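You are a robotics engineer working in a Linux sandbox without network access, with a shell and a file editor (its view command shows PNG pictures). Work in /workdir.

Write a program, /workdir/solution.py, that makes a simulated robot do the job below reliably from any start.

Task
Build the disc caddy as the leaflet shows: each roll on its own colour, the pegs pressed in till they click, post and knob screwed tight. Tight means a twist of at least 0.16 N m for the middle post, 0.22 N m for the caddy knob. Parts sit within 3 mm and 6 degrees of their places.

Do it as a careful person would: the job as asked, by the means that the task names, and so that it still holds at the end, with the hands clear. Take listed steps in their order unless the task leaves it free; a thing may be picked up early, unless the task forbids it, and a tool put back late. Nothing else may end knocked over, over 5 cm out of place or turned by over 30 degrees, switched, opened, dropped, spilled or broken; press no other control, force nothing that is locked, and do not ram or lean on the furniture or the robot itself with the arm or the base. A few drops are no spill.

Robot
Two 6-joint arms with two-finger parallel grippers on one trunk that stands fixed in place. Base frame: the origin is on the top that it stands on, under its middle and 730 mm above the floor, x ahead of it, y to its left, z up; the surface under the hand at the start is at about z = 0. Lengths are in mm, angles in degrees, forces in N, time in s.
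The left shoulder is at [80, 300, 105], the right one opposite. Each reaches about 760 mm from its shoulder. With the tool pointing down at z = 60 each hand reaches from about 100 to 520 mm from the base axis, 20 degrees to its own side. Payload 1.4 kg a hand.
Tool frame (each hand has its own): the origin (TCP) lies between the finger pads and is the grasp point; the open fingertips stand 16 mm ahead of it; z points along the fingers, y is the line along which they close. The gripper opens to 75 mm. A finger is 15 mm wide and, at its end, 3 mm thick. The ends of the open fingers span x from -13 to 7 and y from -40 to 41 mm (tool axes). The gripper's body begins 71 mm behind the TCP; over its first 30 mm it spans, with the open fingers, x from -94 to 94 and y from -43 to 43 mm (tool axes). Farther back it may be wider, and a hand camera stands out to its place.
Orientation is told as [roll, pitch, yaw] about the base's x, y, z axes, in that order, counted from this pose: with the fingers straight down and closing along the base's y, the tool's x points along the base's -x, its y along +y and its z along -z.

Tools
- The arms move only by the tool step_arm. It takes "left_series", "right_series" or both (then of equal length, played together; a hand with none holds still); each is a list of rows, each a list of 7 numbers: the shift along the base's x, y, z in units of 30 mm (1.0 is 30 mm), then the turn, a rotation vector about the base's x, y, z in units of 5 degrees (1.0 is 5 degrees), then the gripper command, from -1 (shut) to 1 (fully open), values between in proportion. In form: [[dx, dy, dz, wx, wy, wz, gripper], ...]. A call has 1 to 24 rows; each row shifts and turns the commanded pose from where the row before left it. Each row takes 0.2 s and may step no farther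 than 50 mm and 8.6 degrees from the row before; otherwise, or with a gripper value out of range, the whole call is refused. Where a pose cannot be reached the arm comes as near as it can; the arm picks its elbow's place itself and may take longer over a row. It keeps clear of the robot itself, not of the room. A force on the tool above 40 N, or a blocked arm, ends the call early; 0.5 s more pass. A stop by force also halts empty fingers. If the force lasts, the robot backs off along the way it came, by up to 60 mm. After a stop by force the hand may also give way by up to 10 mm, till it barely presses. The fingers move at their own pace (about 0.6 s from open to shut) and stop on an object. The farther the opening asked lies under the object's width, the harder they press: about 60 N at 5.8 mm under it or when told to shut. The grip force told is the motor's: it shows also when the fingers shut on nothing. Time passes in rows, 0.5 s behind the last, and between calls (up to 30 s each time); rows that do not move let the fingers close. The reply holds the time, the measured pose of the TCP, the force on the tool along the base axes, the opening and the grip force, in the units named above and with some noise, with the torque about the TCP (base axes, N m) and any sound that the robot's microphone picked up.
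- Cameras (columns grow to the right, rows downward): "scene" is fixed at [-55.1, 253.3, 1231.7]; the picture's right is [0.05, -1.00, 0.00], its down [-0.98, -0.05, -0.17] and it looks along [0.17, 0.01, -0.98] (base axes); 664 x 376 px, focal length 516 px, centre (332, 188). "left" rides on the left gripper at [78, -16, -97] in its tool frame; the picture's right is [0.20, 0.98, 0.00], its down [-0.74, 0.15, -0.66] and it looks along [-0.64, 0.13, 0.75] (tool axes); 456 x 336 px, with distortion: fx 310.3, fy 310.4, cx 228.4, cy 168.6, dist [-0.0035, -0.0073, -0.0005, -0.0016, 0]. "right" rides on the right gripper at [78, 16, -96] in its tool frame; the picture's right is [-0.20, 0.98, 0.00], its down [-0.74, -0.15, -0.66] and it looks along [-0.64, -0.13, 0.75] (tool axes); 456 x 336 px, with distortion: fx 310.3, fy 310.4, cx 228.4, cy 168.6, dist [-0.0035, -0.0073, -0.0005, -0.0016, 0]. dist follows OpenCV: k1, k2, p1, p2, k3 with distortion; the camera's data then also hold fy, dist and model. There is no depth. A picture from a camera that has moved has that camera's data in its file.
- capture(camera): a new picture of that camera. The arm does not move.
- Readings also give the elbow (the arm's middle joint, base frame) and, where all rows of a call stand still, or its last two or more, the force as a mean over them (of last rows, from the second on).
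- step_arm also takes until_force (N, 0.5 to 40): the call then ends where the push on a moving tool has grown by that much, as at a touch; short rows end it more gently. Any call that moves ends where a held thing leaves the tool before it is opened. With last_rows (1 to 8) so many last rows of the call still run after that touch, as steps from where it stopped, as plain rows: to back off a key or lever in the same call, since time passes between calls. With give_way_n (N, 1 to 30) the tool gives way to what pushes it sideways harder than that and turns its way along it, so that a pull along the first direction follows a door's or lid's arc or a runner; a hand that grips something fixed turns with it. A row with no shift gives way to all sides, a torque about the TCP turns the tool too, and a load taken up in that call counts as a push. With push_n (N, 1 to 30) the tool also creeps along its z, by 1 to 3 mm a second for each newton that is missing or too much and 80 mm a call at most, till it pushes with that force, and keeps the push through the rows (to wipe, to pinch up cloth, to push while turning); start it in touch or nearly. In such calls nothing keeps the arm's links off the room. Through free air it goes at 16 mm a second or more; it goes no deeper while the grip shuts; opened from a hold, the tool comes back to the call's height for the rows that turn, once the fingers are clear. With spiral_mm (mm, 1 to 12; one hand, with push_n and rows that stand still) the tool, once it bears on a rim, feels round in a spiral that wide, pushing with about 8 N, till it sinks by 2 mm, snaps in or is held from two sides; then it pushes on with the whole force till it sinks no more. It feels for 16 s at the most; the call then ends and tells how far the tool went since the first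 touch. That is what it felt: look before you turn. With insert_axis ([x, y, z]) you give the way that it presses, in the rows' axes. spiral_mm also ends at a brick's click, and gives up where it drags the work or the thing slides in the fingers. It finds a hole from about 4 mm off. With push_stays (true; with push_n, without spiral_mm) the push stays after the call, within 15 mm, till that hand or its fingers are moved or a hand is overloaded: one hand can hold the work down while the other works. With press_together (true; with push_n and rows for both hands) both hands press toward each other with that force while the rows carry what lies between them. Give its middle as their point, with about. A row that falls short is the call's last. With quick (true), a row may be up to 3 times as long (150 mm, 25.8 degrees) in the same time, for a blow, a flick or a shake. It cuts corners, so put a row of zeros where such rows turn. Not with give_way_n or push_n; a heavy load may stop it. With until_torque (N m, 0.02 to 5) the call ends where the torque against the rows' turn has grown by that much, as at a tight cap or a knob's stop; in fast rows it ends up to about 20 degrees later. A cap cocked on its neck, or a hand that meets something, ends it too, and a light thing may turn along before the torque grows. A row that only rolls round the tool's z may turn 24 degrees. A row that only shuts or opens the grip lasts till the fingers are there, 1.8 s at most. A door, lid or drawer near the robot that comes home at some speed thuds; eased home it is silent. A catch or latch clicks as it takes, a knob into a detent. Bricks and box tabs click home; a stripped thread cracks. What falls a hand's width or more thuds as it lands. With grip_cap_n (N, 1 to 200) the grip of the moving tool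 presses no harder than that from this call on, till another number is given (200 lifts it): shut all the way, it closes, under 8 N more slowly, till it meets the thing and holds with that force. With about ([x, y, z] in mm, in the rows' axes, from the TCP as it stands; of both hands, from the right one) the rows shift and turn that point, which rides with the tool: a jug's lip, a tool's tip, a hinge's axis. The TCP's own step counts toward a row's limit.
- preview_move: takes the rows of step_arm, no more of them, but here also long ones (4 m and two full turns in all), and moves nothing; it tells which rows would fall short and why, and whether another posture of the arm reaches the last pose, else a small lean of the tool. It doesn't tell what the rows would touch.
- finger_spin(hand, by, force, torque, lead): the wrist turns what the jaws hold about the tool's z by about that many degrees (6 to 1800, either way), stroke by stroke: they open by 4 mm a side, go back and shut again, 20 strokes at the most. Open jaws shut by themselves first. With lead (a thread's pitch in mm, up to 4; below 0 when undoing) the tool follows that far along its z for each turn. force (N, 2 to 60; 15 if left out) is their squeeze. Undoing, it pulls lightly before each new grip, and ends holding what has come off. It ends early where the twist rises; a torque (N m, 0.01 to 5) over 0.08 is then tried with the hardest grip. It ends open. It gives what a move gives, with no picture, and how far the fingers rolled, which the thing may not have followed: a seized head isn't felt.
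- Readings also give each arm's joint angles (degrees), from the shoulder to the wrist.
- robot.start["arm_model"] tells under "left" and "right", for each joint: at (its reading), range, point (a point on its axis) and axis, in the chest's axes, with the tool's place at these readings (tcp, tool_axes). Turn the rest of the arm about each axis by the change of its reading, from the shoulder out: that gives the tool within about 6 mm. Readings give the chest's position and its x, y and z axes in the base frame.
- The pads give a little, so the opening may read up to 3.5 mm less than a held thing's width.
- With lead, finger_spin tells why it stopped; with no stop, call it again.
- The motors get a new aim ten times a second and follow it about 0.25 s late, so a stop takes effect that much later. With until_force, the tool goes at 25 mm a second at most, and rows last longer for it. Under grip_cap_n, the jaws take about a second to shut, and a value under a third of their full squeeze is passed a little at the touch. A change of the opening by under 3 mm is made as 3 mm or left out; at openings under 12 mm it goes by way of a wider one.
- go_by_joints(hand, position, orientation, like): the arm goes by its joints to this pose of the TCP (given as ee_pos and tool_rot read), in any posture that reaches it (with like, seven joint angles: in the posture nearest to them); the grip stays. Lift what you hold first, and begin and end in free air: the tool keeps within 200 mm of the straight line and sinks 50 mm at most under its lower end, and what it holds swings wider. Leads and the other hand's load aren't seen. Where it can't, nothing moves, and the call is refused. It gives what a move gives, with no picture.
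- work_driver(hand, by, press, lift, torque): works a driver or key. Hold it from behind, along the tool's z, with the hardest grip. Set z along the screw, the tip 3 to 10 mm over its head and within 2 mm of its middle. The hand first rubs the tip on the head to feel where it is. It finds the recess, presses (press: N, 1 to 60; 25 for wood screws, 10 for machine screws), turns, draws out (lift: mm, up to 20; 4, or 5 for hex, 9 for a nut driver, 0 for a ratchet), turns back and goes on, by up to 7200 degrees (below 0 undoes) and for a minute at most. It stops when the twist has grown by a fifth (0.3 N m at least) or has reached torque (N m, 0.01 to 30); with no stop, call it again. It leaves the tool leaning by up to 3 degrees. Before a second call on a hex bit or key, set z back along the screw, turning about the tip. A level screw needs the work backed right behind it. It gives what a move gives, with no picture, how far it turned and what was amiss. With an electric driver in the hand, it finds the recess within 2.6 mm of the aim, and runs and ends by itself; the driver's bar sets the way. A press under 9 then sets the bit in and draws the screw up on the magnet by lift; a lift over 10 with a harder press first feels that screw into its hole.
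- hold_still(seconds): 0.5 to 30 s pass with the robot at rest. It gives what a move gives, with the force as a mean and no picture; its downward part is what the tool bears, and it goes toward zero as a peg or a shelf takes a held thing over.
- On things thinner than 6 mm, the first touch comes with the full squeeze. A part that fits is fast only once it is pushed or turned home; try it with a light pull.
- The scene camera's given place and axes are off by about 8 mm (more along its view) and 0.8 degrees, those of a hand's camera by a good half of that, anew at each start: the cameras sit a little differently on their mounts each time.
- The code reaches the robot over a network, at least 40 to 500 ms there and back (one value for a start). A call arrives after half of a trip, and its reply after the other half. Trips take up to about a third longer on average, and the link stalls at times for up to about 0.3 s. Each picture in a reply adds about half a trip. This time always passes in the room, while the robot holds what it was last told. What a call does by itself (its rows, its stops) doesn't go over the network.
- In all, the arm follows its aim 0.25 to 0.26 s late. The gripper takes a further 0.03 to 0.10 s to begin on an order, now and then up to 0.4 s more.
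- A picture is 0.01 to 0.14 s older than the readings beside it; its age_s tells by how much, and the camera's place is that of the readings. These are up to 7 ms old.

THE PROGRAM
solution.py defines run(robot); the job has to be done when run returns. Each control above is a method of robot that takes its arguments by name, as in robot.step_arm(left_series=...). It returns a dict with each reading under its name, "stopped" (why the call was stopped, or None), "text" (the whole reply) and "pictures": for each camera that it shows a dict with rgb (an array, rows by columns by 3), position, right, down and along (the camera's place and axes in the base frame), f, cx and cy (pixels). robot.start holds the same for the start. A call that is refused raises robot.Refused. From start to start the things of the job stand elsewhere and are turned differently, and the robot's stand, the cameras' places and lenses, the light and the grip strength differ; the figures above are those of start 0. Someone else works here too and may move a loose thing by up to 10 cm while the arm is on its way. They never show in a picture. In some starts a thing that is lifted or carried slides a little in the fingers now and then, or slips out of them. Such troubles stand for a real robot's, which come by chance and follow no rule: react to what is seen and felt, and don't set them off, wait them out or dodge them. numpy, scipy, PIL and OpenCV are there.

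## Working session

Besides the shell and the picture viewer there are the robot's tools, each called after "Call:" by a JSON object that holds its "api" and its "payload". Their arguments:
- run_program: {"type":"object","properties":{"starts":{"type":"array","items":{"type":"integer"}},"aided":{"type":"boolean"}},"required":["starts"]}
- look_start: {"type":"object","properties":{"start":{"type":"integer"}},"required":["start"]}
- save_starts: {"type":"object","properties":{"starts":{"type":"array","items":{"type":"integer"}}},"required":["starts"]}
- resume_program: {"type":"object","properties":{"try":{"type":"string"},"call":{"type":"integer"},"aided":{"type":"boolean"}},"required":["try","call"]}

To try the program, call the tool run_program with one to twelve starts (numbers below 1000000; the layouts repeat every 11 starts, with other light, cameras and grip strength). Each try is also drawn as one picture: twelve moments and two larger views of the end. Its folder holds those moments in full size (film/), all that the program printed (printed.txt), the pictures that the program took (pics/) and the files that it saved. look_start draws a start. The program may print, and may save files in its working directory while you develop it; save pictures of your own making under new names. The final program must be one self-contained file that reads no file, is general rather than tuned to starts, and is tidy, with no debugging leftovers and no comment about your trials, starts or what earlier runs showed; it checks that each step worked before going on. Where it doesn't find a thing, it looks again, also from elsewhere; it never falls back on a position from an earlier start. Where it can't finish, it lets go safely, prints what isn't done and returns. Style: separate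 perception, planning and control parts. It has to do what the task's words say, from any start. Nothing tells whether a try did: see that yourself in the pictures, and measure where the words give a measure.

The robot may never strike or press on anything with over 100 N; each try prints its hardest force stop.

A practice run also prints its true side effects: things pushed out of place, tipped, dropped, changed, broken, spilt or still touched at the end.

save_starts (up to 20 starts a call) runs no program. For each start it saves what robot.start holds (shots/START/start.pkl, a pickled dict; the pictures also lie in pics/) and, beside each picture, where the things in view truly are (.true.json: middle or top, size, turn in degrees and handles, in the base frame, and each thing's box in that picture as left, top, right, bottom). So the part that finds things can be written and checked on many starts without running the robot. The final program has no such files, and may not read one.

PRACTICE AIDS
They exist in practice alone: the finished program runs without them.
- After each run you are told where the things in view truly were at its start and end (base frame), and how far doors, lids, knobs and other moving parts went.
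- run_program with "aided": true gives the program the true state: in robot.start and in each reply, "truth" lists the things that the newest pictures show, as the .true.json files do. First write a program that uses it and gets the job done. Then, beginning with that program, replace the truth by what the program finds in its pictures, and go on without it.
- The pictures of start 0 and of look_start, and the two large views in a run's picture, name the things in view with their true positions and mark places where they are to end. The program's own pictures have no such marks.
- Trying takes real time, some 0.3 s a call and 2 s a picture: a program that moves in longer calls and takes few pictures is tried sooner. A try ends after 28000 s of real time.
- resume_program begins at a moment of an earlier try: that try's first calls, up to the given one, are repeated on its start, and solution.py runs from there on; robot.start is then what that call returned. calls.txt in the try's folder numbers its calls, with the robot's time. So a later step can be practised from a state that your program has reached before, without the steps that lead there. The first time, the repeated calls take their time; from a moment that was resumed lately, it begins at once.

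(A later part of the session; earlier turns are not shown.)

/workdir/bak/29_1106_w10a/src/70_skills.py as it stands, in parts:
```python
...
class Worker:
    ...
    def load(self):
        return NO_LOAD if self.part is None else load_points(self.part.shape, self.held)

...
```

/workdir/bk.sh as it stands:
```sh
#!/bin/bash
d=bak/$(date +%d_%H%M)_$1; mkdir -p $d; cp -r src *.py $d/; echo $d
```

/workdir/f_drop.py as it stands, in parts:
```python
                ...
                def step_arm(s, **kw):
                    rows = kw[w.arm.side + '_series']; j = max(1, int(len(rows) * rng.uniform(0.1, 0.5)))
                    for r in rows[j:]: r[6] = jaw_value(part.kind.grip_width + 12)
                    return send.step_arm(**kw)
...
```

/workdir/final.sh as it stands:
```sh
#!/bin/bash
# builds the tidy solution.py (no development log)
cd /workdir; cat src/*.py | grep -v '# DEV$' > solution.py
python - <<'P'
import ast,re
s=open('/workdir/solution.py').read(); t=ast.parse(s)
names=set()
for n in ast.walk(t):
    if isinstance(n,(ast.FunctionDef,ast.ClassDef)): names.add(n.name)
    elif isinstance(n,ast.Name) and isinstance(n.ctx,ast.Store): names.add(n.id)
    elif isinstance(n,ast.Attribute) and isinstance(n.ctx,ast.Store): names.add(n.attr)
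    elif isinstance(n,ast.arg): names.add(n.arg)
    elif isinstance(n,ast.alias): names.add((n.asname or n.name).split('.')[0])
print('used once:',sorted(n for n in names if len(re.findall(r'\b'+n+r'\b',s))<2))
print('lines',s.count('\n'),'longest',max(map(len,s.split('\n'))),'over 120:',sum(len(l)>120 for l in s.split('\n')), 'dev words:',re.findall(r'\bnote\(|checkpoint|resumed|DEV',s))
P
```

```bash
cd /workdir; echo "grasp left:"; grep -h "grasp left" runs/084_start*/notes.txt | awk '{print int($6)}' | sort -n | uniq -c | tr '\n' ';'; echo; echo "guard cut real moves / leant / crack:"; grep -c "step_arm.*would meet" runs/084_start*/notes.txt | tr '\n' ' '; echo; grep -il "leant on\|crack" runs/084_start*/notes.txt; echo "last twists:"; for r in runs/084_start*; do grep -h "twists" $r/notes.txt | sed 's/.*twists//; s/[][]//g' | awk '{m=0; for(i=1;i<=NF;i++) if($i>m) m=$i; printf "%.2f ", m}'; echo -n "| "; done; echo; ./final.sh && python3 -m py_compile solution.py && cp solution.py bak/solution_final3.py && ./bk.sh final3 && diff bak/solution_final2.py solution.py
```

```text
grasp left:
    108 0;    100 1;      3 2;      1 3;
guard cut real moves / leant / crack:
runs/084_start206/notes.txt:0 runs/084_start207/notes.txt:0 runs/084_start208/notes.txt:0 runs/084_start209/notes.txt:0 runs/084_start210/notes.txt:0 runs/084_start211/notes.txt:0 runs/084_start212/notes.txt:0 runs/084_start213/notes.txt:0 runs/084_start214/notes.txt:0 runs/084_start215/notes.txt:0 runs/084_start216/notes.txt:0 
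last twists:
0.49 0.45 | 0.39 0.54 | 0.42 0.46 | 0.44 0.44 | 0.41 0.45 | 0.44 0.44 | 0.37 0.49 | 0.50 0.45 | 0.49 0.43 | 0.40 0.43 | 0.45 0.46 | 
used once: []
lines 2380 longest 120 over 120: 0 dev words: []
bak/30_0121_final3
787c787
< WALL_BEYOND_TABLE, OVERVIEW_DOUBT = 15.0, 25.0
---
> WALL_BEYOND_TABLE, OVERVIEW_DOUBT, BERTH = 15.0, 25.0, 12.0
816c816
<         self.berth = 12.0
---
>         self.allowance = 0.0
856c856
<         return float(min(leaflet.min(), self.left - y.max(), y.min() - self.right)) - self.berth
---
>         return float(min(leaflet.min(), self.left - y.max(), y.min() - self.right)) - BERTH + self.allowance
859,861c859,861
<         """Keep less far from walls and leaflets. Gives whether there was any distance left to give up."""
<         before, self.berth = self.berth, max(self.berth - 6, 0)
<         return self.berth < before
---
>         """Keep less far from walls, leaflets and the robot's body. Gives whether any distance was left to give up."""
>         before, self.allowance = self.allowance, min(self.allowance + BERTH / 2, BERTH)
>         return self.allowance > before
1231c1231
< STEEP_PITCHES = (-16, -24, -32, -40, 42, 50)
---
> STEEP_PITCHES = (-16, -24, -32, -40, -45, 42, 50)
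1304c1304,1305
<         self.cylinders = np.vstack([things, ROBOT_CYLINDERS, [(x, y, 60, 900) for x, y, _ in other_arm]])
---
>         body = np.subtract(ROBOT_CYLINDERS, (0, 0, world.room.allowance, 0))
>         self.cylinders = np.vstack([things, body, [(x, y, 60, 900) for x, y, _ in other_arm]])
1331c1332
<         return self.allows(tools, opening)
---
>         return self.allows(self.gate(tools[0]), tools, opening)
1681,1685c1682,1685
<     def allows(self, tools, opening):
<         """Whether the robot's guard against meeting itself lets the tool have these poses."""
<         via = shifted(tools[0], polar(120, self.model.bearing(tools[0][:3, 3])))
<         angles = [self.model.angles(tool) for tool in tools]
<         if any(q is None for q in angles):
---
>     def allows(self, gate, tools, opening):
>         """Whether the robot's guard against meeting itself lets the tool have these poses, coming by way of gate."""
>         over, *angles = [self.model.angles(tool) for tool in (gate, *tools)]
>         if any(q is None for q in (over, *angles)):
1687c1687,1688
<         poses = [self.command, via, *map(self.chain.forward, angles)]
---
>         way_in = [*np.linspace(self.angles, over, 8)[1:], *np.linspace(over, angles[0], 5)[1:-1]]
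>         poses = [self.command, *map(self.chain.forward, way_in + angles)]
1692c1693
<         return short is None or short[1].strip() == "1" or "would meet" not in text
---
>         return short is None or int(short[1].split(",")[-1]) <= len(way_in) or "would meet" not in text
1915a1917,1918
>             if length(carry(grasp, PAD) - carry(arm.tool, PAD)) > 8:
>                 raise Trouble(f"the hand does not get to the {kind.name}")
2183c2186
< ATTEMPTS = 8
---
> ATTEMPTS = 12
```

Call:
{"api": "run_program", "payload": {"starts": [217,218,219,220,221,222,223,224,225,226,227,228]}}

```text
start 217: the program ran to its end; ended at 1272 s after 892 calls; force stops 0; side effects: none; picture: runs/085_start217/film.png
truly, at the start (base frame, mm): caddy base middle [283.0, 153.0, 18.0], turned -83.0 degrees; disc roll middle [295.0, -97.0, 24.0], turned 89.0 degrees; disc roll middle [106.0, 83.0, 24.0], turned 96.0 degrees; disc roll middle [264.0, -15.0, 24.0], turned 115.0 degrees; disc roll middle [159.0, -103.0, 24.0], turned 69.0 degrees; disc roll middle [368.0, -12.0, 24.0], turned 88.0 degrees; caddy lid middle [419.0, 441.0, 13.0], turned 86.0 degrees; brass collar middle [385.0, -79.0, 8.0], turned 109.0 degrees; guide peg middle [146.0, 507.0, 48.0], turned 112.0 degrees; guide peg middle [161.0, 470.0, 48.0], turned 112.0 degrees; guide peg middle [207.0, 359.0, 48.0], turned 112.0 degrees; guide peg middle [190.0, 525.0, 48.0], turned 112.0 degrees; guide peg middle [205.0, 488.0, 48.0], turned 112.0 degrees; guide peg middle [251.0, 377.0, 48.0], turned 112.0 degrees; middle post middle [316.0, -195.0, 72.0], turned 84.0 degrees; caddy knob middle [261.0, -208.0, 19.0], turned 105.0 degrees
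truly, at the end (base frame, mm): caddy base middle [283.0, 153.0, 18.0], turned -83.0 degrees; disc roll middle [225.0, 146.0, 46.0], turned 16.0 degrees; disc roll middle [272.0, 96.0, 46.0], turned 115.0 degrees; disc roll middle [333.0, 127.0, 46.0], turned -176.0 degrees; disc roll middle [324.0, 193.0, 46.0], turned 153.0 degrees; disc roll middle [258.0, 206.0, 46.0], turned -153.0 degrees; caddy lid middle [282.0, 153.0, 127.0], turned 32.0 degrees; brass collar middle [283.0, 154.0, 148.0], turned 116.0 degrees; guide peg middle [328.0, 229.0, 64.0], turned 79.0 degrees; guide peg middle [224.0, 220.0, 64.0], turned 53.0 degrees; guide peg middle [201.0, 119.0, 64.0], turned 1.0 degrees; guide peg middle [291.0, 66.0, 64.0], turned -11.0 degrees; guide peg middle [369.0, 134.0, 64.0], turned 21.0 degrees; guide peg middle [361.0, 194.0, 64.0], turned 112.0 degrees; guide peg middle [268.0, 241.0, 64.0], turned 40.0 degrees; guide peg middle [195.0, 167.0, 64.0], turned 3.0 degrees
The caddy is built.

start 218: the program ran to its end; ended at 1457 s after 1055 calls; force stops 0; side effects: none; picture: runs/085_start218/film.png
truly, at the start (base frame, mm): caddy base middle [260.0, 47.0, 18.0], turned -88.0 degrees; disc roll middle [154.0, -114.0, 24.0], turned 102.0 degrees; disc roll middle [291.0, -107.0, 24.0], turned 88.0 degrees; disc roll middle [168.0, -195.0, 24.0], turned 83.0 degrees; disc roll middle [396.0, -104.0, 24.0], turned 94.0 degrees; caddy lid middle [482.0, 301.0, 13.0], turned 99.0 degrees; brass collar middle [375.0, -166.0, 8.0], turned 85.0 degrees; guide peg middle [200.0, 376.0, 48.0], turned 74.0 degrees; guide peg middle [189.0, 338.0, 48.0], turned 74.0 degrees; guide peg middle [177.0, 299.0, 48.0], turned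 74.0 degrees; guide peg middle [166.0, 261.0, 48.0], turned 74.0 degrees; guide peg middle [155.0, 222.0, 48.0], turned 74.0 degrees; guide peg middle [246.0, 362.0, 48.0], turned 74.0 degrees; guide peg middle [235.0, 324.0, 48.0], turned 74.0 degrees; guide peg middle [223.0, 286.0, 48.0], turned 74.0 degrees; guide peg middle [212.0, 247.0, 48.0], turned 74.0 degrees
truly, at the end (base frame, mm): caddy base middle [260.0, 47.0, 18.0], turned -88.0 degrees; disc roll middle [203.0, 47.0, 46.0], turned 127.0 degrees; disc roll middle [245.0, -9.0, 46.0], turned 26.0 degrees; disc roll middle [309.0, 14.0, 46.0], turned 74.0 degrees; disc roll middle [307.0, 82.0, 46.0], turned 85.0 degrees; disc roll middle [242.0, 103.0, 46.0], turned 112.0 degrees; caddy lid middle [261.0, 47.0, 127.0], turned 47.0 degrees; brass collar middle [260.0, 47.0, 148.0], turned 130.0 degrees; guide peg middle [317.0, -21.0, 64.0], turned 14.0 degrees; guide peg middle [213.0, -28.0, 64.0], turned -18.0 degrees; guide peg middle [175.0, 69.0, 65.0], turned -37.0 degrees; guide peg middle [255.0, 135.0, 64.0], turned 118.0 degrees; guide peg middle [344.0, 19.0, 64.0], turned -100.0 degrees; guide peg middle [260.0, -41.0, 64.0], turned 82.0 degrees; guide peg middle [176.0, 21.0, 65.0], turned -20.0 degrees; guide peg middle [209.0, 119.0, 65.0], turned 41.0 degrees
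Trouble: stopped on the way: stopped in row 4 (left hand): the held thing left the tool; the commanded pose is now the measured one
Trouble: the knob cannot be taken
The caddy is built.

start 219: the program ran to its end; ended at 1395 s after 957 calls; force stops 0; side effects: none; picture: runs/085_start219/film.png
truly, at the start (base frame, mm): caddy base middle [297.0, 262.0, 18.0], turned -93.0 degrees; disc roll middle [290.0, 10.0, 24.0], turned 77.0 degrees; disc roll middle [125.0, 133.0, 24.0], turned 101.0 degrees; disc roll middle [273.0, 84.0, 24.0], turned 86.0 degrees; disc roll middle [187.0, 2.0, 24.0], turned 50.0 degrees; disc roll middle [384.0, 95.0, 24.0], turned 72.0 degrees; caddy lid middle [433.0, 531.0, 13.0], turned 90.0 degrees; brass collar middle [352.0, -2.0, 8.0], turned 79.0 degrees; guide peg middle [121.0, 588.0, 48.0], turned 108.0 degrees; guide peg middle [133.0, 550.0, 48.0], turned 108.0 degrees; guide peg middle [146.0, 512.0, 48.0], turned 108.0 degrees; guide peg middle [158.0, 474.0, 48.0], turned 108.0 degrees; guide peg middle [167.0, 603.0, 48.0], turned 108.0 degrees; guide peg middle [179.0, 565.0, 48.0], turned 108.0 degrees; guide peg middle [191.0, 527.0, 48.0], turned 108.0 degrees; middle post middle [436.0, -24.0, 72.0], turned 111.0 degrees
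truly, at the end (base frame, mm): caddy base middle [297.0, 262.0, 18.0], turned -93.0 degrees; disc roll middle [238.0, 265.0, 46.0], turned -2.0 degrees; disc roll middle [276.0, 208.0, 46.0], turned 129.0 degrees; disc roll middle [341.0, 226.0, 46.0], turned 132.0 degrees; disc roll middle [346.0, 293.0, 46.0], turned 117.0 degrees; disc roll middle [283.0, 318.0, 46.0], turned 161.0 degrees; caddy lid middle [297.0, 262.0, 127.0], turned 49.0 degrees; brass collar middle [296.0, 262.0, 148.0], turned 115.0 degrees; guide peg middle [347.0, 190.0, 64.0], turned 31.0 degrees; guide peg middle [243.0, 192.0, 64.0], turned 39.0 degrees; guide peg middle [213.0, 291.0, 64.0], turned -25.0 degrees; guide peg middle [298.0, 350.0, 64.0], turned 53.0 degrees; guide peg middle [381.0, 288.0, 64.0], turned 79.0 degrees; guide peg middle [378.0, 227.0, 64.0], turned 43.0 degrees; guide peg middle [289.0, 174.0, 64.0], turned 18.0 degrees; guide peg middle [211.0, 243.0, 64.0], turned 18.0 degrees
Trouble: the blue roll is not where it was
The caddy is built.

start 220: the program ran to its end; ended at 1292 s after 907 calls; force stops 0; side effects: none; picture: runs/085_start220/film.png
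truly, at the start (base frame, mm): caddy base middle [283.0, 427.0, 18.0], turned -92.0 degrees; disc roll middle [227.0, 147.0, 24.0], turned 96.0 degrees; disc roll middle [172.0, 244.0, 24.0], turned 96.0 degrees; disc roll middle [243.0, 248.0, 24.0], turned 85.0 degrees; disc roll middle [114.0, 126.0, 24.0], turned 86.0 degrees; disc roll middle [351.0, 251.0, 24.0], turned 100.0 degrees; caddy lid middle [321.0, 715.0, 13.0], turned 97.0 degrees; brass collar middle [365.0, 179.0, 8.0], turned 81.0 degrees; guide peg middle [72.0, 715.0, 48.0], turned 90.0 degrees; guide peg middle [72.0, 675.0, 48.0], turned 90.0 degrees; guide peg middle [72.0, 635.0, 48.0], turned 90.0 degrees; guide peg middle [72.0, 595.0, 48.0], turned 90.0 degrees; guide peg middle [72.0, 555.0, 48.0], turned 90.0 degrees; guide peg middle [120.0, 715.0, 48.0], turned 90.0 degrees; guide peg middle [120.0, 675.0, 48.0], turned 90.0 degrees; guide peg middle [120.0, 635.0, 48.0], turned 90.0 degrees
truly, at the end (base frame, mm): caddy base middle [283.0, 427.0, 18.0], turned -92.0 degrees; disc roll middle [226.0, 430.0, 46.0], turned 142.0 degrees; disc roll middle [264.0, 372.0, 46.0], turned 104.0 degrees; disc roll middle [328.0, 391.0, 46.0], turned 105.0 degrees; disc roll middle [331.0, 458.0, 46.0], turned 157.0 degrees; disc roll middle [267.0, 482.0, 46.0], turned 176.0 degrees; caddy lid middle [283.0, 426.0, 127.0], turned 69.0 degrees; brass collar middle [283.0, 427.0, 148.0], turned 142.0 degrees; guide peg middle [334.0, 355.0, 64.0], turned -75.0 degrees; guide peg middle [231.0, 356.0, 64.0], turned 14.0 degrees; guide peg middle [199.0, 455.0, 64.0], turned 51.0 degrees; guide peg middle [283.0, 515.0, 64.0], turned 68.0 degrees; guide peg middle [340.0, 494.0, 64.0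], turned 25.0 degrees; guide peg middle [367.0, 454.0, 64.0], turned -60.0 degrees; guide peg middle [364.0, 393.0, 64.0], turned 16.0 degrees; guide peg middle [276.0, 339.0, 64.0], turned 20.0 degrees
The caddy is built.

start 221: the program ran to its end; ended at 1558 s after 980 calls; force stops 0; side effects: none; picture: runs/085_start221/film.png
truly, at the start (base frame, mm): caddy base middle [271.0, 271.0, 18.0], turned -95.0 degrees; disc roll middle [274.0, -3.0, 24.0], turned 86.0 degrees; disc roll middle [100.0, 146.0, 24.0], turned 88.0 degrees; disc roll middle [259.0, 116.0, 24.0], turned 91.0 degrees; disc roll middle [122.0, 42.0, 24.0], turned 100.0 degrees; disc roll middle [364.0, 59.0, 24.0], turned 64.0 degrees; caddy lid middle [434.0, 539.0, 13.0], turned 82.0 degrees; brass collar middle [376.0, -11.0, 8.0], turned 64.0 degrees; guide peg middle [171.0, 600.0, 48.0], turned 96.0 degrees; guide peg middle [175.0, 561.0, 48.0], turned 96.0 degrees; guide peg middle [179.0, 521.0, 48.0], turned 96.0 degrees; guide peg middle [183.0, 481.0, 48.0], turned 96.0 degrees; guide peg middle [187.0, 441.0, 48.0], turned 96.0 degrees; guide peg middle [219.0, 605.0, 48.0], turned 96.0 degrees; guide peg middle [223.0, 565.0, 48.0], turned 96.0 degrees; guide peg middle [227.0, 526.0, 48.0], turned 96.0 degrees
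truly, at the end (base frame, mm): caddy base middle [271.0, 271.0, 18.0], turned -95.0 degrees; disc roll middle [213.0, 275.0, 46.0], turned 4.0 degrees; disc roll middle [249.0, 218.0, 46.0], turned 124.0 degrees; disc roll middle [313.0, 233.0, 46.0], turned 135.0 degrees; disc roll middle [319.0, 302.0, 46.0], turned 170.0 degrees; disc roll middle [257.0, 327.0, 46.0], turned 166.0 degrees; caddy lid middle [271.0, 272.0, 127.0], turned 41.0 degrees; brass collar middle [270.0, 271.0, 148.0], turned 104.0 degrees; guide peg middle [331.0, 336.0, 65.0], turned 69.0 degrees; guide peg middle [228.0, 349.0, 64.0], turned 20.0 degrees; guide peg middle [184.0, 255.0, 64.0], turned -21.0 degrees; guide peg middle [260.0, 184.0, 64.0], turned 11.0 degrees; guide peg middle [350.0, 234.0, 64.0], turned 46.0 degrees; guide peg middle [356.0, 294.0, 64.0], turned 74.0 degrees; guide peg middle [275.0, 359.0, 64.0], turned 44.0 degrees; guide peg middle [188.0, 303.0, 64.0], turned -21.0 degrees
The caddy is built.

start 222: the program ran to its end; ended at 1492 s after 873 calls; force stops 0; side effects: none; picture: runs/085_start222/film.png
truly, at the start (base frame, mm): caddy base middle [322.0, 357.0, 18.0], turned -95.0 degrees; disc roll middle [296.0, 115.0, 24.0], turned 97.0 degrees; disc roll middle [134.0, 224.0, 24.0], turned 99.0 degrees; disc roll middle [214.0, 187.0, 24.0], turned 93.0 degrees; disc roll middle [107.0, 121.0, 24.0], turned 54.0 degrees; disc roll middle [320.0, 184.0, 24.0], turned 91.0 degrees; caddy lid middle [427.0, 602.0, 13.0], turned 86.0 degrees; brass collar middle [354.0, 70.0, 8.0], turned 82.0 degrees; guide peg middle [164.0, 708.0, 48.0], turned 75.0 degrees; guide peg middle [154.0, 670.0, 48.0], turned 75.0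 degrees; guide peg middle [144.0, 631.0, 48.0], turned 75.0 degrees; guide peg middle [133.0, 593.0, 48.0], turned 75.0 degrees; guide peg middle [123.0, 554.0, 48.0], turned 75.0 degrees; guide peg middle [211.0, 696.0, 48.0], turned 75.0 degrees; guide peg middle [200.0, 657.0, 48.0], turned 75.0 degrees; guide peg middle [190.0, 619.0, 48.0], turned 75.0 degrees
truly, at the end (base frame, mm): caddy base middle [322.0, 357.0, 18.0], turned -95.0 degrees; disc roll middle [265.0, 362.0, 46.0], turned -90.0 degrees; disc roll middle [300.0, 304.0, 46.0], turned -23.0 degrees; disc roll middle [367.0, 320.0, 46.0], turned 162.0 degrees; disc roll middle [372.0, 387.0, 46.0], turned 131.0 degrees; disc roll middle [310.0, 414.0, 46.0], turned 138.0 degrees; caddy lid middle [322.0, 357.0, 127.0], turned 58.0 degrees; brass collar middle [321.0, 357.0, 148.0], turned 127.0 degrees; guide peg middle [407.0, 380.0, 64.0], turned -60.0 degrees; guide peg middle [370.0, 283.0, 64.0], turned -9.0 degrees; guide peg middle [267.0, 288.0, 64.0], turned -7.0 degrees; guide peg middle [240.0, 389.0, 64.0], turned 24.0 degrees; guide peg middle [311.0, 269.0, 64.0], turned -3.0 degrees; guide peg middle [235.0, 340.0, 64.0], turned 58.0 degrees; guide peg middle [279.0, 434.0, 64.0], turned 39.0 degrees; guide peg middle [382.0, 421.0, 64.0], turned 27.0 degrees
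The caddy is built.

start 223: the program ran to its end; ended at 1228 s after 869 calls; force stops 0; side effects: none; picture: runs/085_start223/film.png
truly, at the start (base frame, mm): caddy base middle [297.0, 276.0, 18.0], turned -91.0 degrees; disc roll middle [321.0, 17.0, 24.0], turned 86.0 degrees; disc roll middle [115.0, 109.0, 24.0], turned 126.0 degrees; disc roll middle [290.0, 112.0, 24.0], turned 83.0 degrees; disc roll middle [209.0, 62.0, 24.0], turned 102.0 degrees; disc roll middle [372.0, 121.0, 24.0], turned 73.0 degrees; caddy lid middle [401.0, 532.0, 13.0], turned 95.0 degrees; brass collar middle [393.0, 35.0, 8.0], turned 101.0 degrees; guide peg middle [146.0, 588.0, 48.0], turned 95.0 degrees; guide peg middle [149.0, 548.0, 48.0], turned 95.0 degrees; guide peg middle [153.0, 508.0, 48.0], turned 95.0 degrees; guide peg middle [156.0, 468.0, 48.0], turned 95.0 degrees; guide peg middle [160.0, 429.0, 48.0], turned 95.0 degrees; guide peg middle [194.0, 592.0, 48.0], turned 95.0 degrees; guide peg middle [197.0, 552.0, 48.0], turned 95.0 degrees; guide peg middle [201.0, 512.0, 48.0], turned 95.0 degrees
truly, at the end (base frame, mm): caddy base middle [296.0, 276.0, 18.0], turned -91.0 degrees; disc roll middle [239.0, 277.0, 46.0], turned 8.0 degrees; disc roll middle [276.0, 222.0, 46.0], turned 132.0 degrees; disc roll middle [342.0, 242.0, 46.0], turned 126.0 degrees; disc roll middle [345.0, 309.0, 46.0], turned 164.0 degrees; disc roll middle [279.0, 331.0, 46.0], turned 168.0 degrees; caddy lid middle [296.0, 276.0, 127.0], turned 54.0 degrees; brass collar middle [296.0, 276.0, 148.0], turned 135.0 degrees; guide peg middle [353.0, 344.0, 64.0], turned 67.0 degrees; guide peg middle [249.0, 351.0, 64.0], turned 39.0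 degrees; guide peg middle [211.0, 254.0, 64.0], turned -24.0 degrees; guide peg middle [291.0, 188.0, 64.0], turned 2.0 degrees; guide peg middle [379.0, 244.0, 64.0], turned 12.0 degrees; guide peg middle [380.0, 304.0, 64.0], turned 58.0 degrees; guide peg middle [295.0, 364.0, 64.0], turned 36.0 degrees; guide peg middle [212.0, 302.0, 64.0], turned -25.0 degrees
The caddy is built.

start 224: the program ran to its end; ended at 1458 s after 908 calls; force stops 0; side effects: none; picture: runs/085_start224/film.png
truly, at the start (base frame, mm): caddy base middle [318.0, 265.0, 18.0], turned -88.0 degrees; disc roll middle [307.0, -5.0, 24.0], turned 89.0 degrees; disc roll middle [124.0, 135.0, 24.0], turned 84.0 degrees; disc roll middle [205.0, 107.0, 24.0], turned 104.0 degrees; disc roll middle [221.0, -4.0, 24.0], turned 100.0 degrees; disc roll middle [295.0, 74.0, 24.0], turned 96.0 degrees; caddy lid middle [432.0, 516.0, 13.0], turned 93.0 degrees; guide peg middle [105.0, 447.0, 48.0], turned 66.0 degrees; middle post middle [336.0, -73.0, 72.0], turned 68.0 degrees; caddy knob middle [136.0, 35.0, 19.0], turned 66.0 degrees; blossom disc middle [381.0, -288.0, 35.0], turned -90.0 degrees; blossom disc middle [343.0, -288.0, 35.0], turned -90.0 degrees; blossom disc middle [305.0, -288.0, 35.0], turned -90.0 degrees; blossom disc middle [362.0, -188.0, 35.0], turned -90.0 degrees; blossom rack middle [305.0, -288.0, 12.0], turned -90.0 degrees; blossom disc middle [267.0, -288.0, 35.0], turned -90.0 degrees
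truly, at the end (base frame, mm): caddy base middle [318.0, 265.0, 18.0], turned -88.0 degrees; disc roll middle [260.0, 262.0, 46.0], turned 11.0 degrees; disc roll middle [302.0, 210.0, 46.0], turned 124.0 degrees; disc roll middle [366.0, 232.0, 46.0], turned 88.0 degrees; disc roll middle [363.0, 300.0, 46.0], turned 161.0 degrees; disc roll middle [297.0, 319.0, 46.0], turned -148.0 degrees; caddy lid middle [318.0, 265.0, 127.0], turned 59.0 degrees; brass collar middle [318.0, 265.0, 148.0], turned 148.0 degrees; guide peg middle [399.0, 298.0, 64.0], turned 22.0 degrees; guide peg middle [311.0, 353.0, 64.0], turned 4.0 degrees; guide peg middle [232.0, 286.0, 64.0], turned 21.0 degrees; guide peg middle [271.0, 190.0, 64.0], turned 4.0 degrees; guide peg middle [374.0, 197.0, 64.0], turned -68.0 degrees; guide peg middle [266.0, 336.0, 64.0], turned 15.0 degrees; guide peg middle [234.0, 237.0, 64.0], turned -14.0 degrees; guide peg middle [318.0, 177.0, 64.0], turned -24.0 degrees
The caddy is built.

start 225: the program ran to its end; ended at 1705 s after 726 calls; force stops 0; side effects: none; picture: runs/085_start225/film.png
truly, at the start (base frame, mm): caddy base middle [298.0, 257.0, 18.0], turned -81.0 degrees; disc roll middle [337.0, -38.0, 24.0], turned 119.0 degrees; disc roll middle [122.0, 160.0, 24.0], turned 117.0 degrees; disc roll middle [252.0, 74.0, 24.0], turned 88.0 degrees; disc roll middle [156.0, 62.0, 24.0], turned 56.0 degrees; disc roll middle [370.0, 69.0, 24.0], turned 111.0 degrees; caddy lid middle [414.0, 531.0, 13.0], turned 82.0 degrees; brass collar middle [436.0, 86.0, 8.0], turned 100.0 degrees; guide peg middle [184.0, 581.0, 48.0], turned 58.0 degrees; guide peg middle [163.0, 548.0, 48.0], turned 58.0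 degrees; guide peg middle [141.0, 514.0, 48.0], turned 58.0 degrees; guide peg middle [120.0, 480.0, 48.0], turned 58.0 degrees; guide peg middle [98.0, 447.0, 48.0], turned 58.0 degrees; guide peg middle [225.0, 556.0, 48.0], turned 58.0 degrees; guide peg middle [203.0, 522.0, 48.0], turned 58.0 degrees; guide peg middle [182.0, 488.0, 48.0], turned 58.0 degrees
truly, at the end (base frame, mm): caddy base middle [298.0, 257.0, 18.0], turned -81.0 degrees; disc roll middle [337.0, -38.0, 24.0], turned 119.0 degrees; disc roll middle [122.0, 160.0, 24.0], turned 117.0 degrees; disc roll middle [250.0, 73.0, 24.0], turned 86.0 degrees; disc roll middle [156.0, 62.0, 24.0], turned 56.0 degrees; caddy lid middle [414.0, 531.0, 13.0], turned 82.0 degrees; brass collar middle [436.0, 86.0, 8.0], turned 100.0 degrees; guide peg middle [184.0, 581.0, 48.0], turned 58.0 degrees; guide peg middle [163.0, 548.0, 48.0], turned 58.0 degrees; guide peg middle [141.0, 514.0, 48.0], turned 58.0 degrees; guide peg middle [120.0, 480.0, 48.0], turned 58.0 degrees; guide peg middle [98.0, 447.0, 48.0], turned 58.0 degrees; guide peg middle [225.0, 556.0, 48.0], turned 58.0 degrees; guide peg middle [203.0, 522.0, 48.0], turned 58.0 degrees; guide peg middle [182.0, 488.0, 48.0], turned 58.0 degrees; guide peg middle [160.0, 454.0, 48.0], turned 58.0 degrees
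Trouble: stopped on the way: stopped in row 8 (left hand): the held thing left the tool; the commanded pose is now the measured one
Trouble: the blue roll is not found
Trouble: the blue roll is not found
Trouble: the blue roll is not found
Trouble: the blue roll is not found
Trouble: the blue roll is not found
Trouble: the blue roll is not found
Trouble: the blue roll is not found
Trouble: the blue roll is not found
Trouble: the blue roll is not found
Trouble: the blue roll is not found
Trouble: the blue roll is not found
Stopped: too many attempts at one step
Not done: green roll, blue roll, pink roll, white roll, yellow roll, peg, peg, peg, peg, peg, peg, peg, peg, peg, peg, lid, collar, knob

start 226: the program ran to its end; ended at 1841 s after 1172 calls; force stops 0; side effects: none; picture: runs/085_start226/film.png
truly, at the start (base frame, mm): caddy base middle [248.0, 312.0, 18.0], turned -97.0 degrees; disc roll middle [270.0, 44.0, 24.0], turned 84.0 degrees; disc roll middle [156.0, 136.0, 24.0], turned 78.0 degrees; disc roll middle [254.0, 148.0, 24.0], turned 94.0 degrees; disc roll middle [190.0, 52.0, 24.0], turned 84.0 degrees; disc roll middle [374.0, 140.0, 24.0], turned 101.0 degrees; caddy lid middle [385.0, 576.0, 13.0], turned 86.0 degrees; brass collar middle [352.0, 52.0, 8.0], turned 107.0 degrees; guide peg middle [95.0, 658.0, 48.0], turned 104.0 degrees; guide peg middle [105.0, 619.0, 48.0], turned 104.0 degrees; guide peg middle [114.0, 581.0, 48.0], turned 104.0 degrees; guide peg middle [124.0, 542.0, 48.0], turned 104.0 degrees; guide peg middle [134.0, 503.0, 48.0], turned 104.0 degrees; guide peg middle [141.0, 670.0, 48.0], turned 104.0 degrees; guide peg middle [151.0, 631.0, 48.0], turned 104.0 degrees; guide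 peg middle [161.0, 592.0, 48.0], turned 104.0 degrees
truly, at the end (base frame, mm): caddy base middle [248.0, 312.0, 18.0], turned -97.0 degrees; disc roll middle [191.0, 319.0, 46.0], turned -103.0 degrees; disc roll middle [224.0, 261.0, 46.0], turned 109.0 degrees; disc roll middle [289.0, 272.0, 46.0], turned 130.0 degrees; disc roll middle [300.0, 339.0, 46.0], turned 141.0 degrees; disc roll middle [237.0, 368.0, 46.0], turned -171.0 degrees; caddy lid middle [249.0, 312.0, 127.0], turned 49.0 degrees; brass collar middle [248.0, 312.0, 148.0], turned 151.0 degrees; guide peg middle [294.0, 236.0, 64.0], turned 75.0 degrees; guide peg middle [190.0, 245.0, 64.0], turned -30.0 degrees; guide peg middle [167.0, 347.0, 65.0], turned 87.0 degrees; guide peg middle [256.0, 400.0, 65.0], turned 32.0 degrees; guide peg middle [311.0, 374.0, 64.0], turned 52.0 degrees; guide peg middle [334.0, 332.0, 64.0], turned -72.0 degrees; guide peg middle [327.0, 272.0, 64.0], turned 43.0 degrees; guide peg middle [234.0, 225.0, 64.0], turned 9.0 degrees
Trouble: the white roll is not where it was
The caddy is built.

start 227: the program ran to its end; ended at 1302 s after 958 calls; force stops 0; side effects: none; picture: runs/085_start227/film.png
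truly, at the start (base frame, mm): caddy base middle [281.0, 265.0, 18.0], turned -92.0 degrees; disc roll middle [305.0, 21.0, 24.0], turned 81.0 degrees; disc roll middle [94.0, 136.0, 24.0], turned 126.0 degrees; disc roll middle [303.0, 98.0, 24.0], turned 82.0 degrees; disc roll middle [195.0, -8.0, 24.0], turned 98.0 degrees; disc roll middle [392.0, 84.0, 24.0], turned 108.0 degrees; caddy lid middle [406.0, 522.0, 13.0], turned 89.0 degrees; brass collar middle [399.0, 4.0, 8.0], turned 110.0 degrees; guide peg middle [151.0, 477.0, 48.0], turned 69.0 degrees; middle post middle [319.0, -95.0, 72.0], turned 92.0 degrees; caddy knob middle [183.0, -99.0, 19.0], turned 108.0 degrees; blossom disc middle [381.0, -288.0, 35.0], turned -90.0 degrees; blossom disc middle [343.0, -288.0, 35.0], turned -90.0 degrees; blossom disc middle [305.0, -288.0, 35.0], turned -90.0 degrees; blossom rack middle [305.0, -288.0, 12.0], turned -90.0 degrees; blossom disc middle [362.0, -188.0, 35.0], turned -90.0 degrees
truly, at the end (base frame, mm): caddy base middle [281.0, 265.0, 18.0], turned -92.0 degrees; disc roll middle [224.0, 267.0, 46.0], turned -1.0 degrees; disc roll middle [261.0, 210.0, 46.0], turned 167.0 degrees; disc roll middle [326.0, 230.0, 46.0], turned 127.0 degrees; disc roll middle [329.0, 297.0, 46.0], turned 165.0 degrees; disc roll middle [265.0, 321.0, 46.0], turned -153.0 degrees; caddy lid middle [281.0, 266.0, 127.0], turned 46.0 degrees; brass collar middle [281.0, 265.0, 148.0], turned 145.0 degrees; guide peg middle [365.0, 293.0, 64.0], turned 78.0 degrees; guide peg middle [333.0, 194.0, 64.0], turned 4.0 degrees; guide peg middle [229.0, 194.0, 64.0], turned -29.0 degrees; guide peg middle [197.0, 293.0, 64.0], turned 35.0 degrees; guide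 peg middle [281.0, 354.0, 64.0], turned 13.0 degrees; guide peg middle [363.0, 232.0, 64.0], turned 58.0 degrees; guide peg middle [274.0, 177.0, 64.0], turned -20.0 degrees; guide peg middle [195.0, 244.0, 64.0], turned -47.0 degrees
The caddy is built.

start 228: the program ran to its end; ended at 1501 s after 942 calls; force stops 0; side effects: none; picture: runs/085_start228/film.png
truly, at the start (base frame, mm): caddy base middle [283.0, 153.0, 18.0], turned -83.0 degrees; disc roll middle [295.0, -97.0, 24.0], turned 89.0 degrees; disc roll middle [106.0, 83.0, 24.0], turned 96.0 degrees; disc roll middle [264.0, -15.0, 24.0], turned 115.0 degrees; disc roll middle [159.0, -103.0, 24.0], turned 69.0 degrees; disc roll middle [368.0, -12.0, 24.0], turned 88.0 degrees; caddy lid middle [419.0, 441.0, 13.0], turned 86.0 degrees; brass collar middle [385.0, -79.0, 8.0], turned 109.0 degrees; guide peg middle [146.0, 507.0, 48.0], turned 112.0 degrees; guide peg middle [161.0, 470.0, 48.0], turned 112.0 degrees; guide peg middle [207.0, 359.0, 48.0], turned 112.0 degrees; guide peg middle [190.0, 525.0, 48.0], turned 112.0 degrees; guide peg middle [236.0, 414.0, 48.0], turned 112.0 degrees; guide peg middle [251.0, 377.0, 48.0], turned 112.0 degrees; middle post middle [316.0, -195.0, 72.0], turned 84.0 degrees; caddy knob middle [261.0, -208.0, 19.0], turned 105.0 degrees
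truly, at the end (base frame, mm): caddy base middle [283.0, 153.0, 18.0], turned -83.0 degrees; disc roll middle [224.0, 147.0, 46.0], turned 16.0 degrees; disc roll middle [272.0, 95.0, 46.0], turned 111.0 degrees; disc roll middle [332.0, 125.0, 46.0], turned 105.0 degrees; disc roll middle [324.0, 193.0, 46.0], turned 148.0 degrees; disc roll middle [256.0, 206.0, 46.0], turned -151.0 degrees; caddy lid middle [283.0, 153.0, 127.0], turned 31.0 degrees; brass collar middle [283.0, 153.0, 148.0], turned -174.0 degrees; guide peg middle [345.0, 92.0, 64.0], turned 58.0 degrees; guide peg middle [243.0, 74.0, 64.0], turned -2.0 degrees; guide peg middle [195.0, 167.0, 65.0], turned 1.0 degrees; guide peg middle [268.0, 241.0, 64.0], turned 34.0 degrees; guide peg middle [327.0, 229.0, 65.0], turned 50.0 degrees; guide peg middle [361.0, 194.0, 65.0], turned 115.0 degrees; guide peg middle [369.0, 134.0, 64.0], turned 15.0 degrees; guide peg middle [291.0, 66.0, 65.0], turned -3.0 degrees
Trouble: stopped on the way: stopped in row 4 (left hand): the held thing left the tool; the commanded pose is now the measured one
Trouble: the post hangs by its thin end
The caddy is built.
```

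View /workdir/runs/085_start225/film.png

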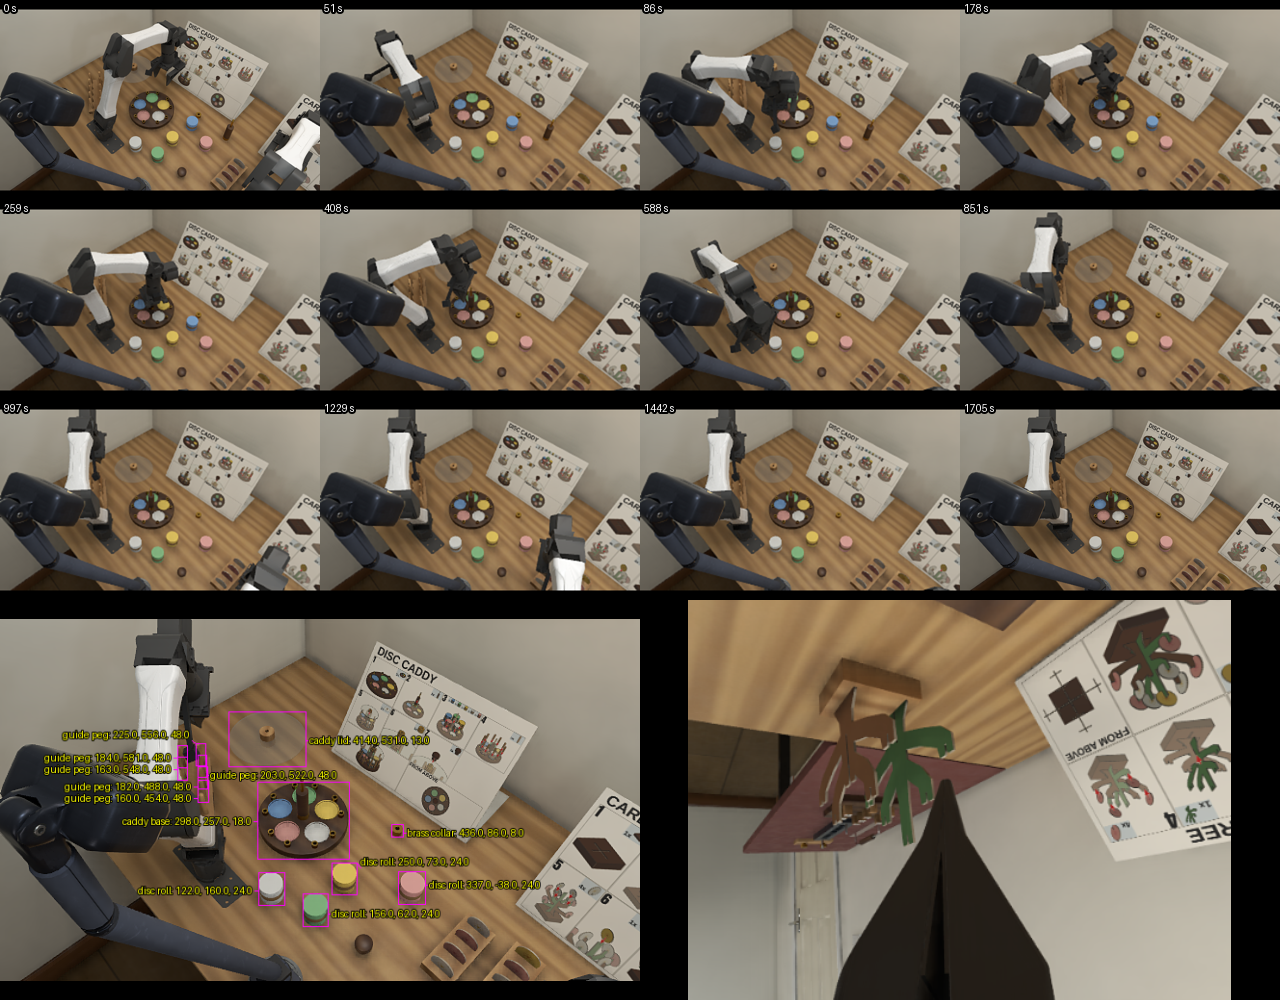

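```bash
cd /workdir && cmp solution.py bak/solution_final3.py && ls runs/085_start225/pics | grep png | sort -n | sed -n '24,75p' | tr '\n' ' '; awk '{print $1,$2,$4}' runs/085_start225/calls.txt | sed -n '120,260p' | awk '{if($3!=p){if(p!="")print f"-"l, t, p, n; f=$1; t=$2; n=0}; p=$3; l=$1; n++} END{print f"-"l,t,p,n}' | tr '\n' ';'
```

```text
075_left.png 078_left.png 087_left.png 089_left.png 110_left.png 112_left.png 141_left.png 168_left.png 177_left.png 191_left.png 194_left.png 197_left.png 205_left.png 208_left.png 210_left.png 213_left.png 215_left.png 217_left.png 219_left.png 222_left.png 224_left.png 227_left.png 230_left.png 233_left.png 235_left.png 240_right.png 242_right.png 244_right.png 246_right.png 248_right.png 250_right.png 253_right.png 256_right.png 260_right.png 262_right.png 264_right.png 266_right.png 268_right.png 270_right.png 272_right.png 275_right.png 279_left.png 281_left.png 283_left.png 287_left.png 290_left.png 292_left.png 294_left.png 296_left.png 298_left.png 301_left.png 305_left.png 120-135 288.8 step_arm 16;136-136 335.7 capture 1;137-143 337.5 step_arm 7;144-144 351.3 capture 1;145-156 352.9 step_arm 12;157-157 378.0 capture 1;158-159 380.6 step_arm 2;160-160 383.4 capture 1;161-161 386.5 step_arm 1;162-162 387.1 capture 1;163-169 390.2 step_arm 7;170-170 405.1 capture 1;171-171 407.8 step_arm 1;172-172 408.4 capture 1;173-173 412.1 step_arm 1;174-174 412.7 capture 1;175-176 414.2 step_arm 2;177-177 418.5 capture 1;178-178 421.6 step_arm 1;179-179 422.2 capture 1;180-180 425.6 step_arm 1;181-181 426.2 capture 1;182-182 428.5 step_arm 1;183-183 429.1 capture 1;184-184 431.3 step_arm 1;185-185 431.8 capture 1;186-186 436.2 step_arm 1;187-187 436.8 capture 1;188-189 443.0 step_arm 2;190-190 445.3 capture 1;191-192 451.4 step_arm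 2;193-193 453.9 capture 1;194-194 456.6 step_arm 1;195-195 457.1 capture 1;196-196 460.9 step_arm 1;197-197 461.4 capture 1;198-200 477.6 step_arm 3;201-201 485.4 capture 1;202-202 487.6 step_arm 1;203-203 488.2 capture 1;204-204 490.5 step_arm 1;205-205 491.1 capture 1;206-206 493.4 step_arm 1;207-207 493.9 capture 1;208-208 496.3 step_arm 1;209-209 496.8 capture 1;210-210 499.0 step_arm 1;211-211 499.5 capture 1;212-213 502.0 step_arm 2;214-214 504.2 capture 1;215-216 505.9 step_arm 2;217-217 508.3 capture 1;218-219 528.1 step_arm 2;220-220 533.9 capture 1;221-221 536.2 step_arm 1;222-222 536.7 capture 1;223-223 539.3 step_arm 1;224-224 539.8 capture 1;225-225 542.9 step_arm 1;226-226 543.4 capture 1;227-227 545.9 step_arm 1;228-228 546.5 capture 1;229-229 549.5 step_arm 1;230-230 550.0 capture 1;231-231 553.1 step_arm 1;232-232 553.6 capture 1;233-233 555.9 step_arm 1;234-234 556.4 capture 1;235-237 560.5 step_arm 3;238-238 568.1 capture 1;239-239 570.4 step_arm 1;240-240 570.9 capture 1;241-241 576.0 step_arm 1;242-242 576.6 capture 1;243-245 578.4 step_arm 3;246-246 584.5 capture 1;247-247 587.6 step_arm 1;248-248 588.1 capture 1;249-249 591.4 step_arm 1;250-250 592.0 capture 1;251-251 594.2 step_arm 1;252-252 594.8 capture 1;253-253 597.0 step_arm 1;254-254 597.6 capture 1;255-255 601.9 step_arm 1;256-256 602.4 capture 1;257-258 608.6 step_arm 2;259-259 611.0 capture 1;260-260 617.0 step_arm 1;
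```

```bash
cd /workdir && cat > t97.py <<'E'
import cv2, numpy as np, json, sys
R='runs/085_start225/pics/'
names=['197_left','205_left','208_left','210_left','213_left','215_left','217_left','219_left','222_left','224_left','227_left','230_left','233_left','235_left','260_right','262_right']
ims=[]
for n in names:
    im=cv2.resize(cv2.imread(R+n+'.png'),None,fx=0.8,fy=0.8); cv2.putText(im,n,(5,20),0,0.6,(0,255,255),2); ims.append(im)
cv2.imwrite('tmp/m.png',np.vstack([np.hstack(ims[k:k+4]) for k in range(0,16,4)]))
E
python3 t97.py
```

```text
(no output)
```

View /workdir/tmp/m.png

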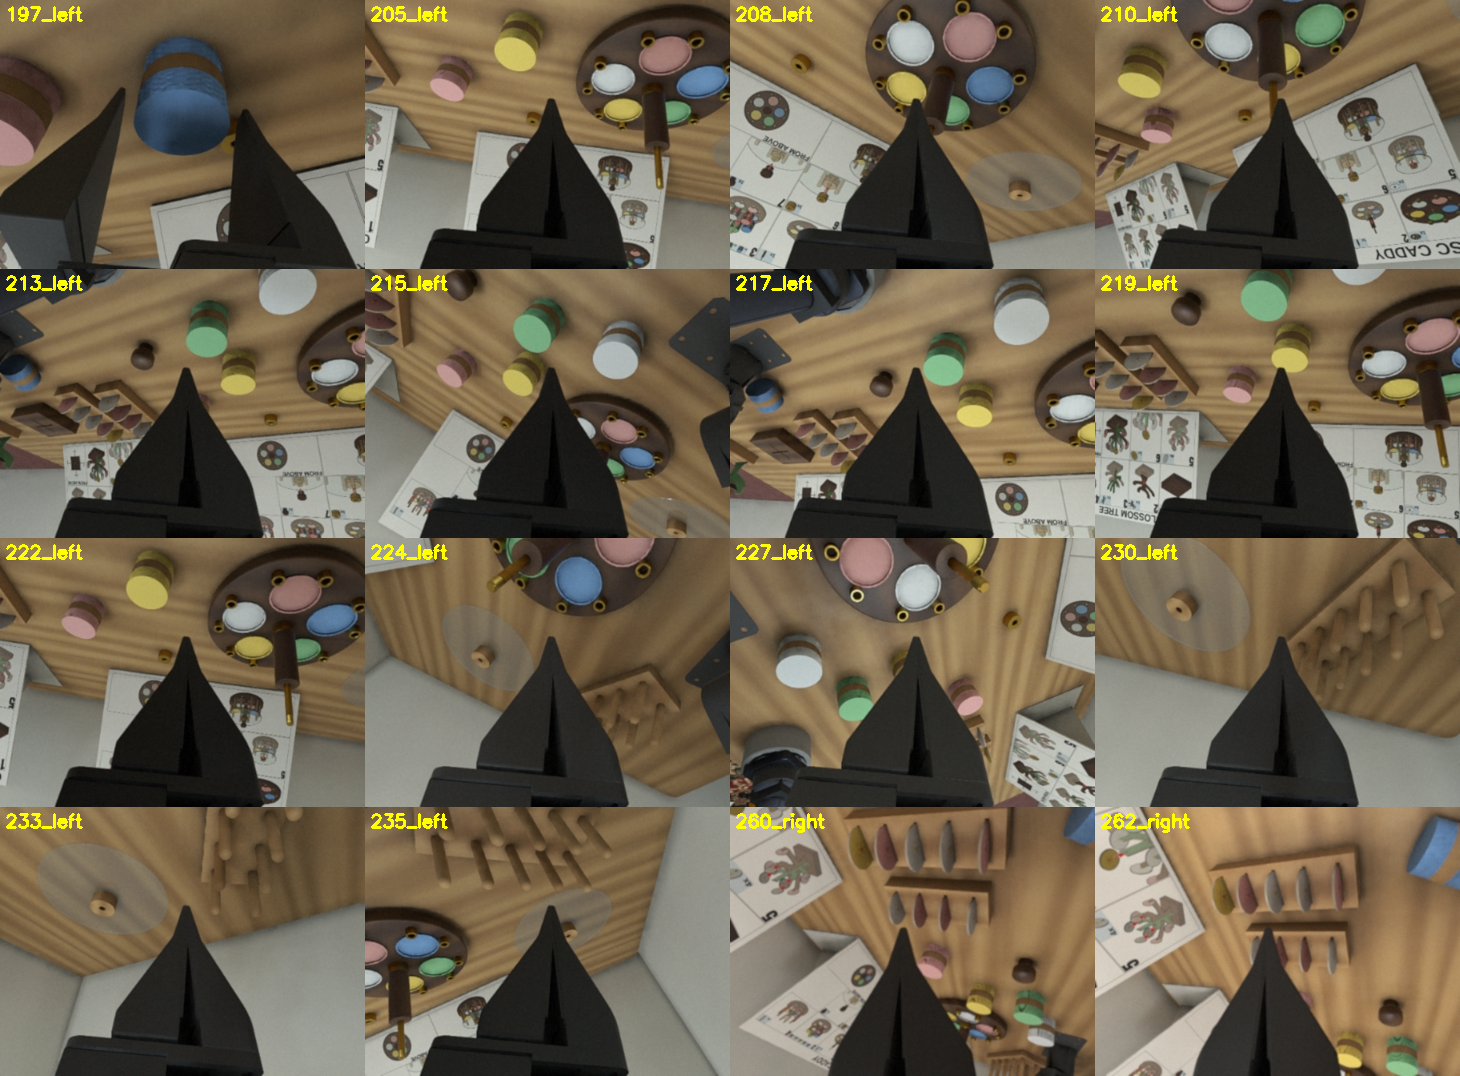

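```bash
cd /workdir && cat > t98.py <<'E'
import cv2, numpy as np, json, glob
R='runs/085_start225/pics/'
out=[]
for f in sorted(glob.glob(R+'*.png'),key=lambda f:int(f.split('/')[-1].split('_')[0])):
    n=int(f.split('/')[-1].split('_')[0])
    if not 205<=n<=276: continue
    im=cv2.imread(f); hsv=cv2.cvtColor(im,cv2.COLOR_BGR2HSV)
    m=((hsv[...,0]>98)&(hsv[...,0]<115)&(hsv[...,1]>100)&(hsv[...,2]>40)).astype(np.uint8)
    m=cv2.morphologyEx(m,cv2.MORPH_CLOSE,np.ones((25,25)))
    k,lab,st,c=cv2.connectedComponentsWithStats(m); j=json.load(open(f[:-4]+'.json'))
    for i in range(1,k):
        if st[i,4]<300: continue
        d=np.array(j['along'])+(c[i,0]-j['cx'])/j['f']*np.array(j['right'])+(c[i,1]-j['cy'])/j['f']*np.array(j['down'])
        p=np.array(j['position']); q=p+d*(25-p[2])/d[2]
        if q[1]<-150: print(f.split('/')[-1],st[i],q.round()); out.append((st[i,4],f))
out.sort(reverse=True)
cv2.imwrite('tmp/m.png',np.hstack([cv2.imread(f) for _,f in out[:3]]))
E
python3 t98.py
```

```text
213_left.png [  0 120  46  31 549] [ 152. -312.   25.]
217_left.png [ 25 145  37  33 522] [ 144. -294.   25.]
260_right.png [436   0  20  42 533] [ 136. -271.   25.]
262_right.png [ 400   19   56   67 1963] [ 131. -293.   25.]
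```

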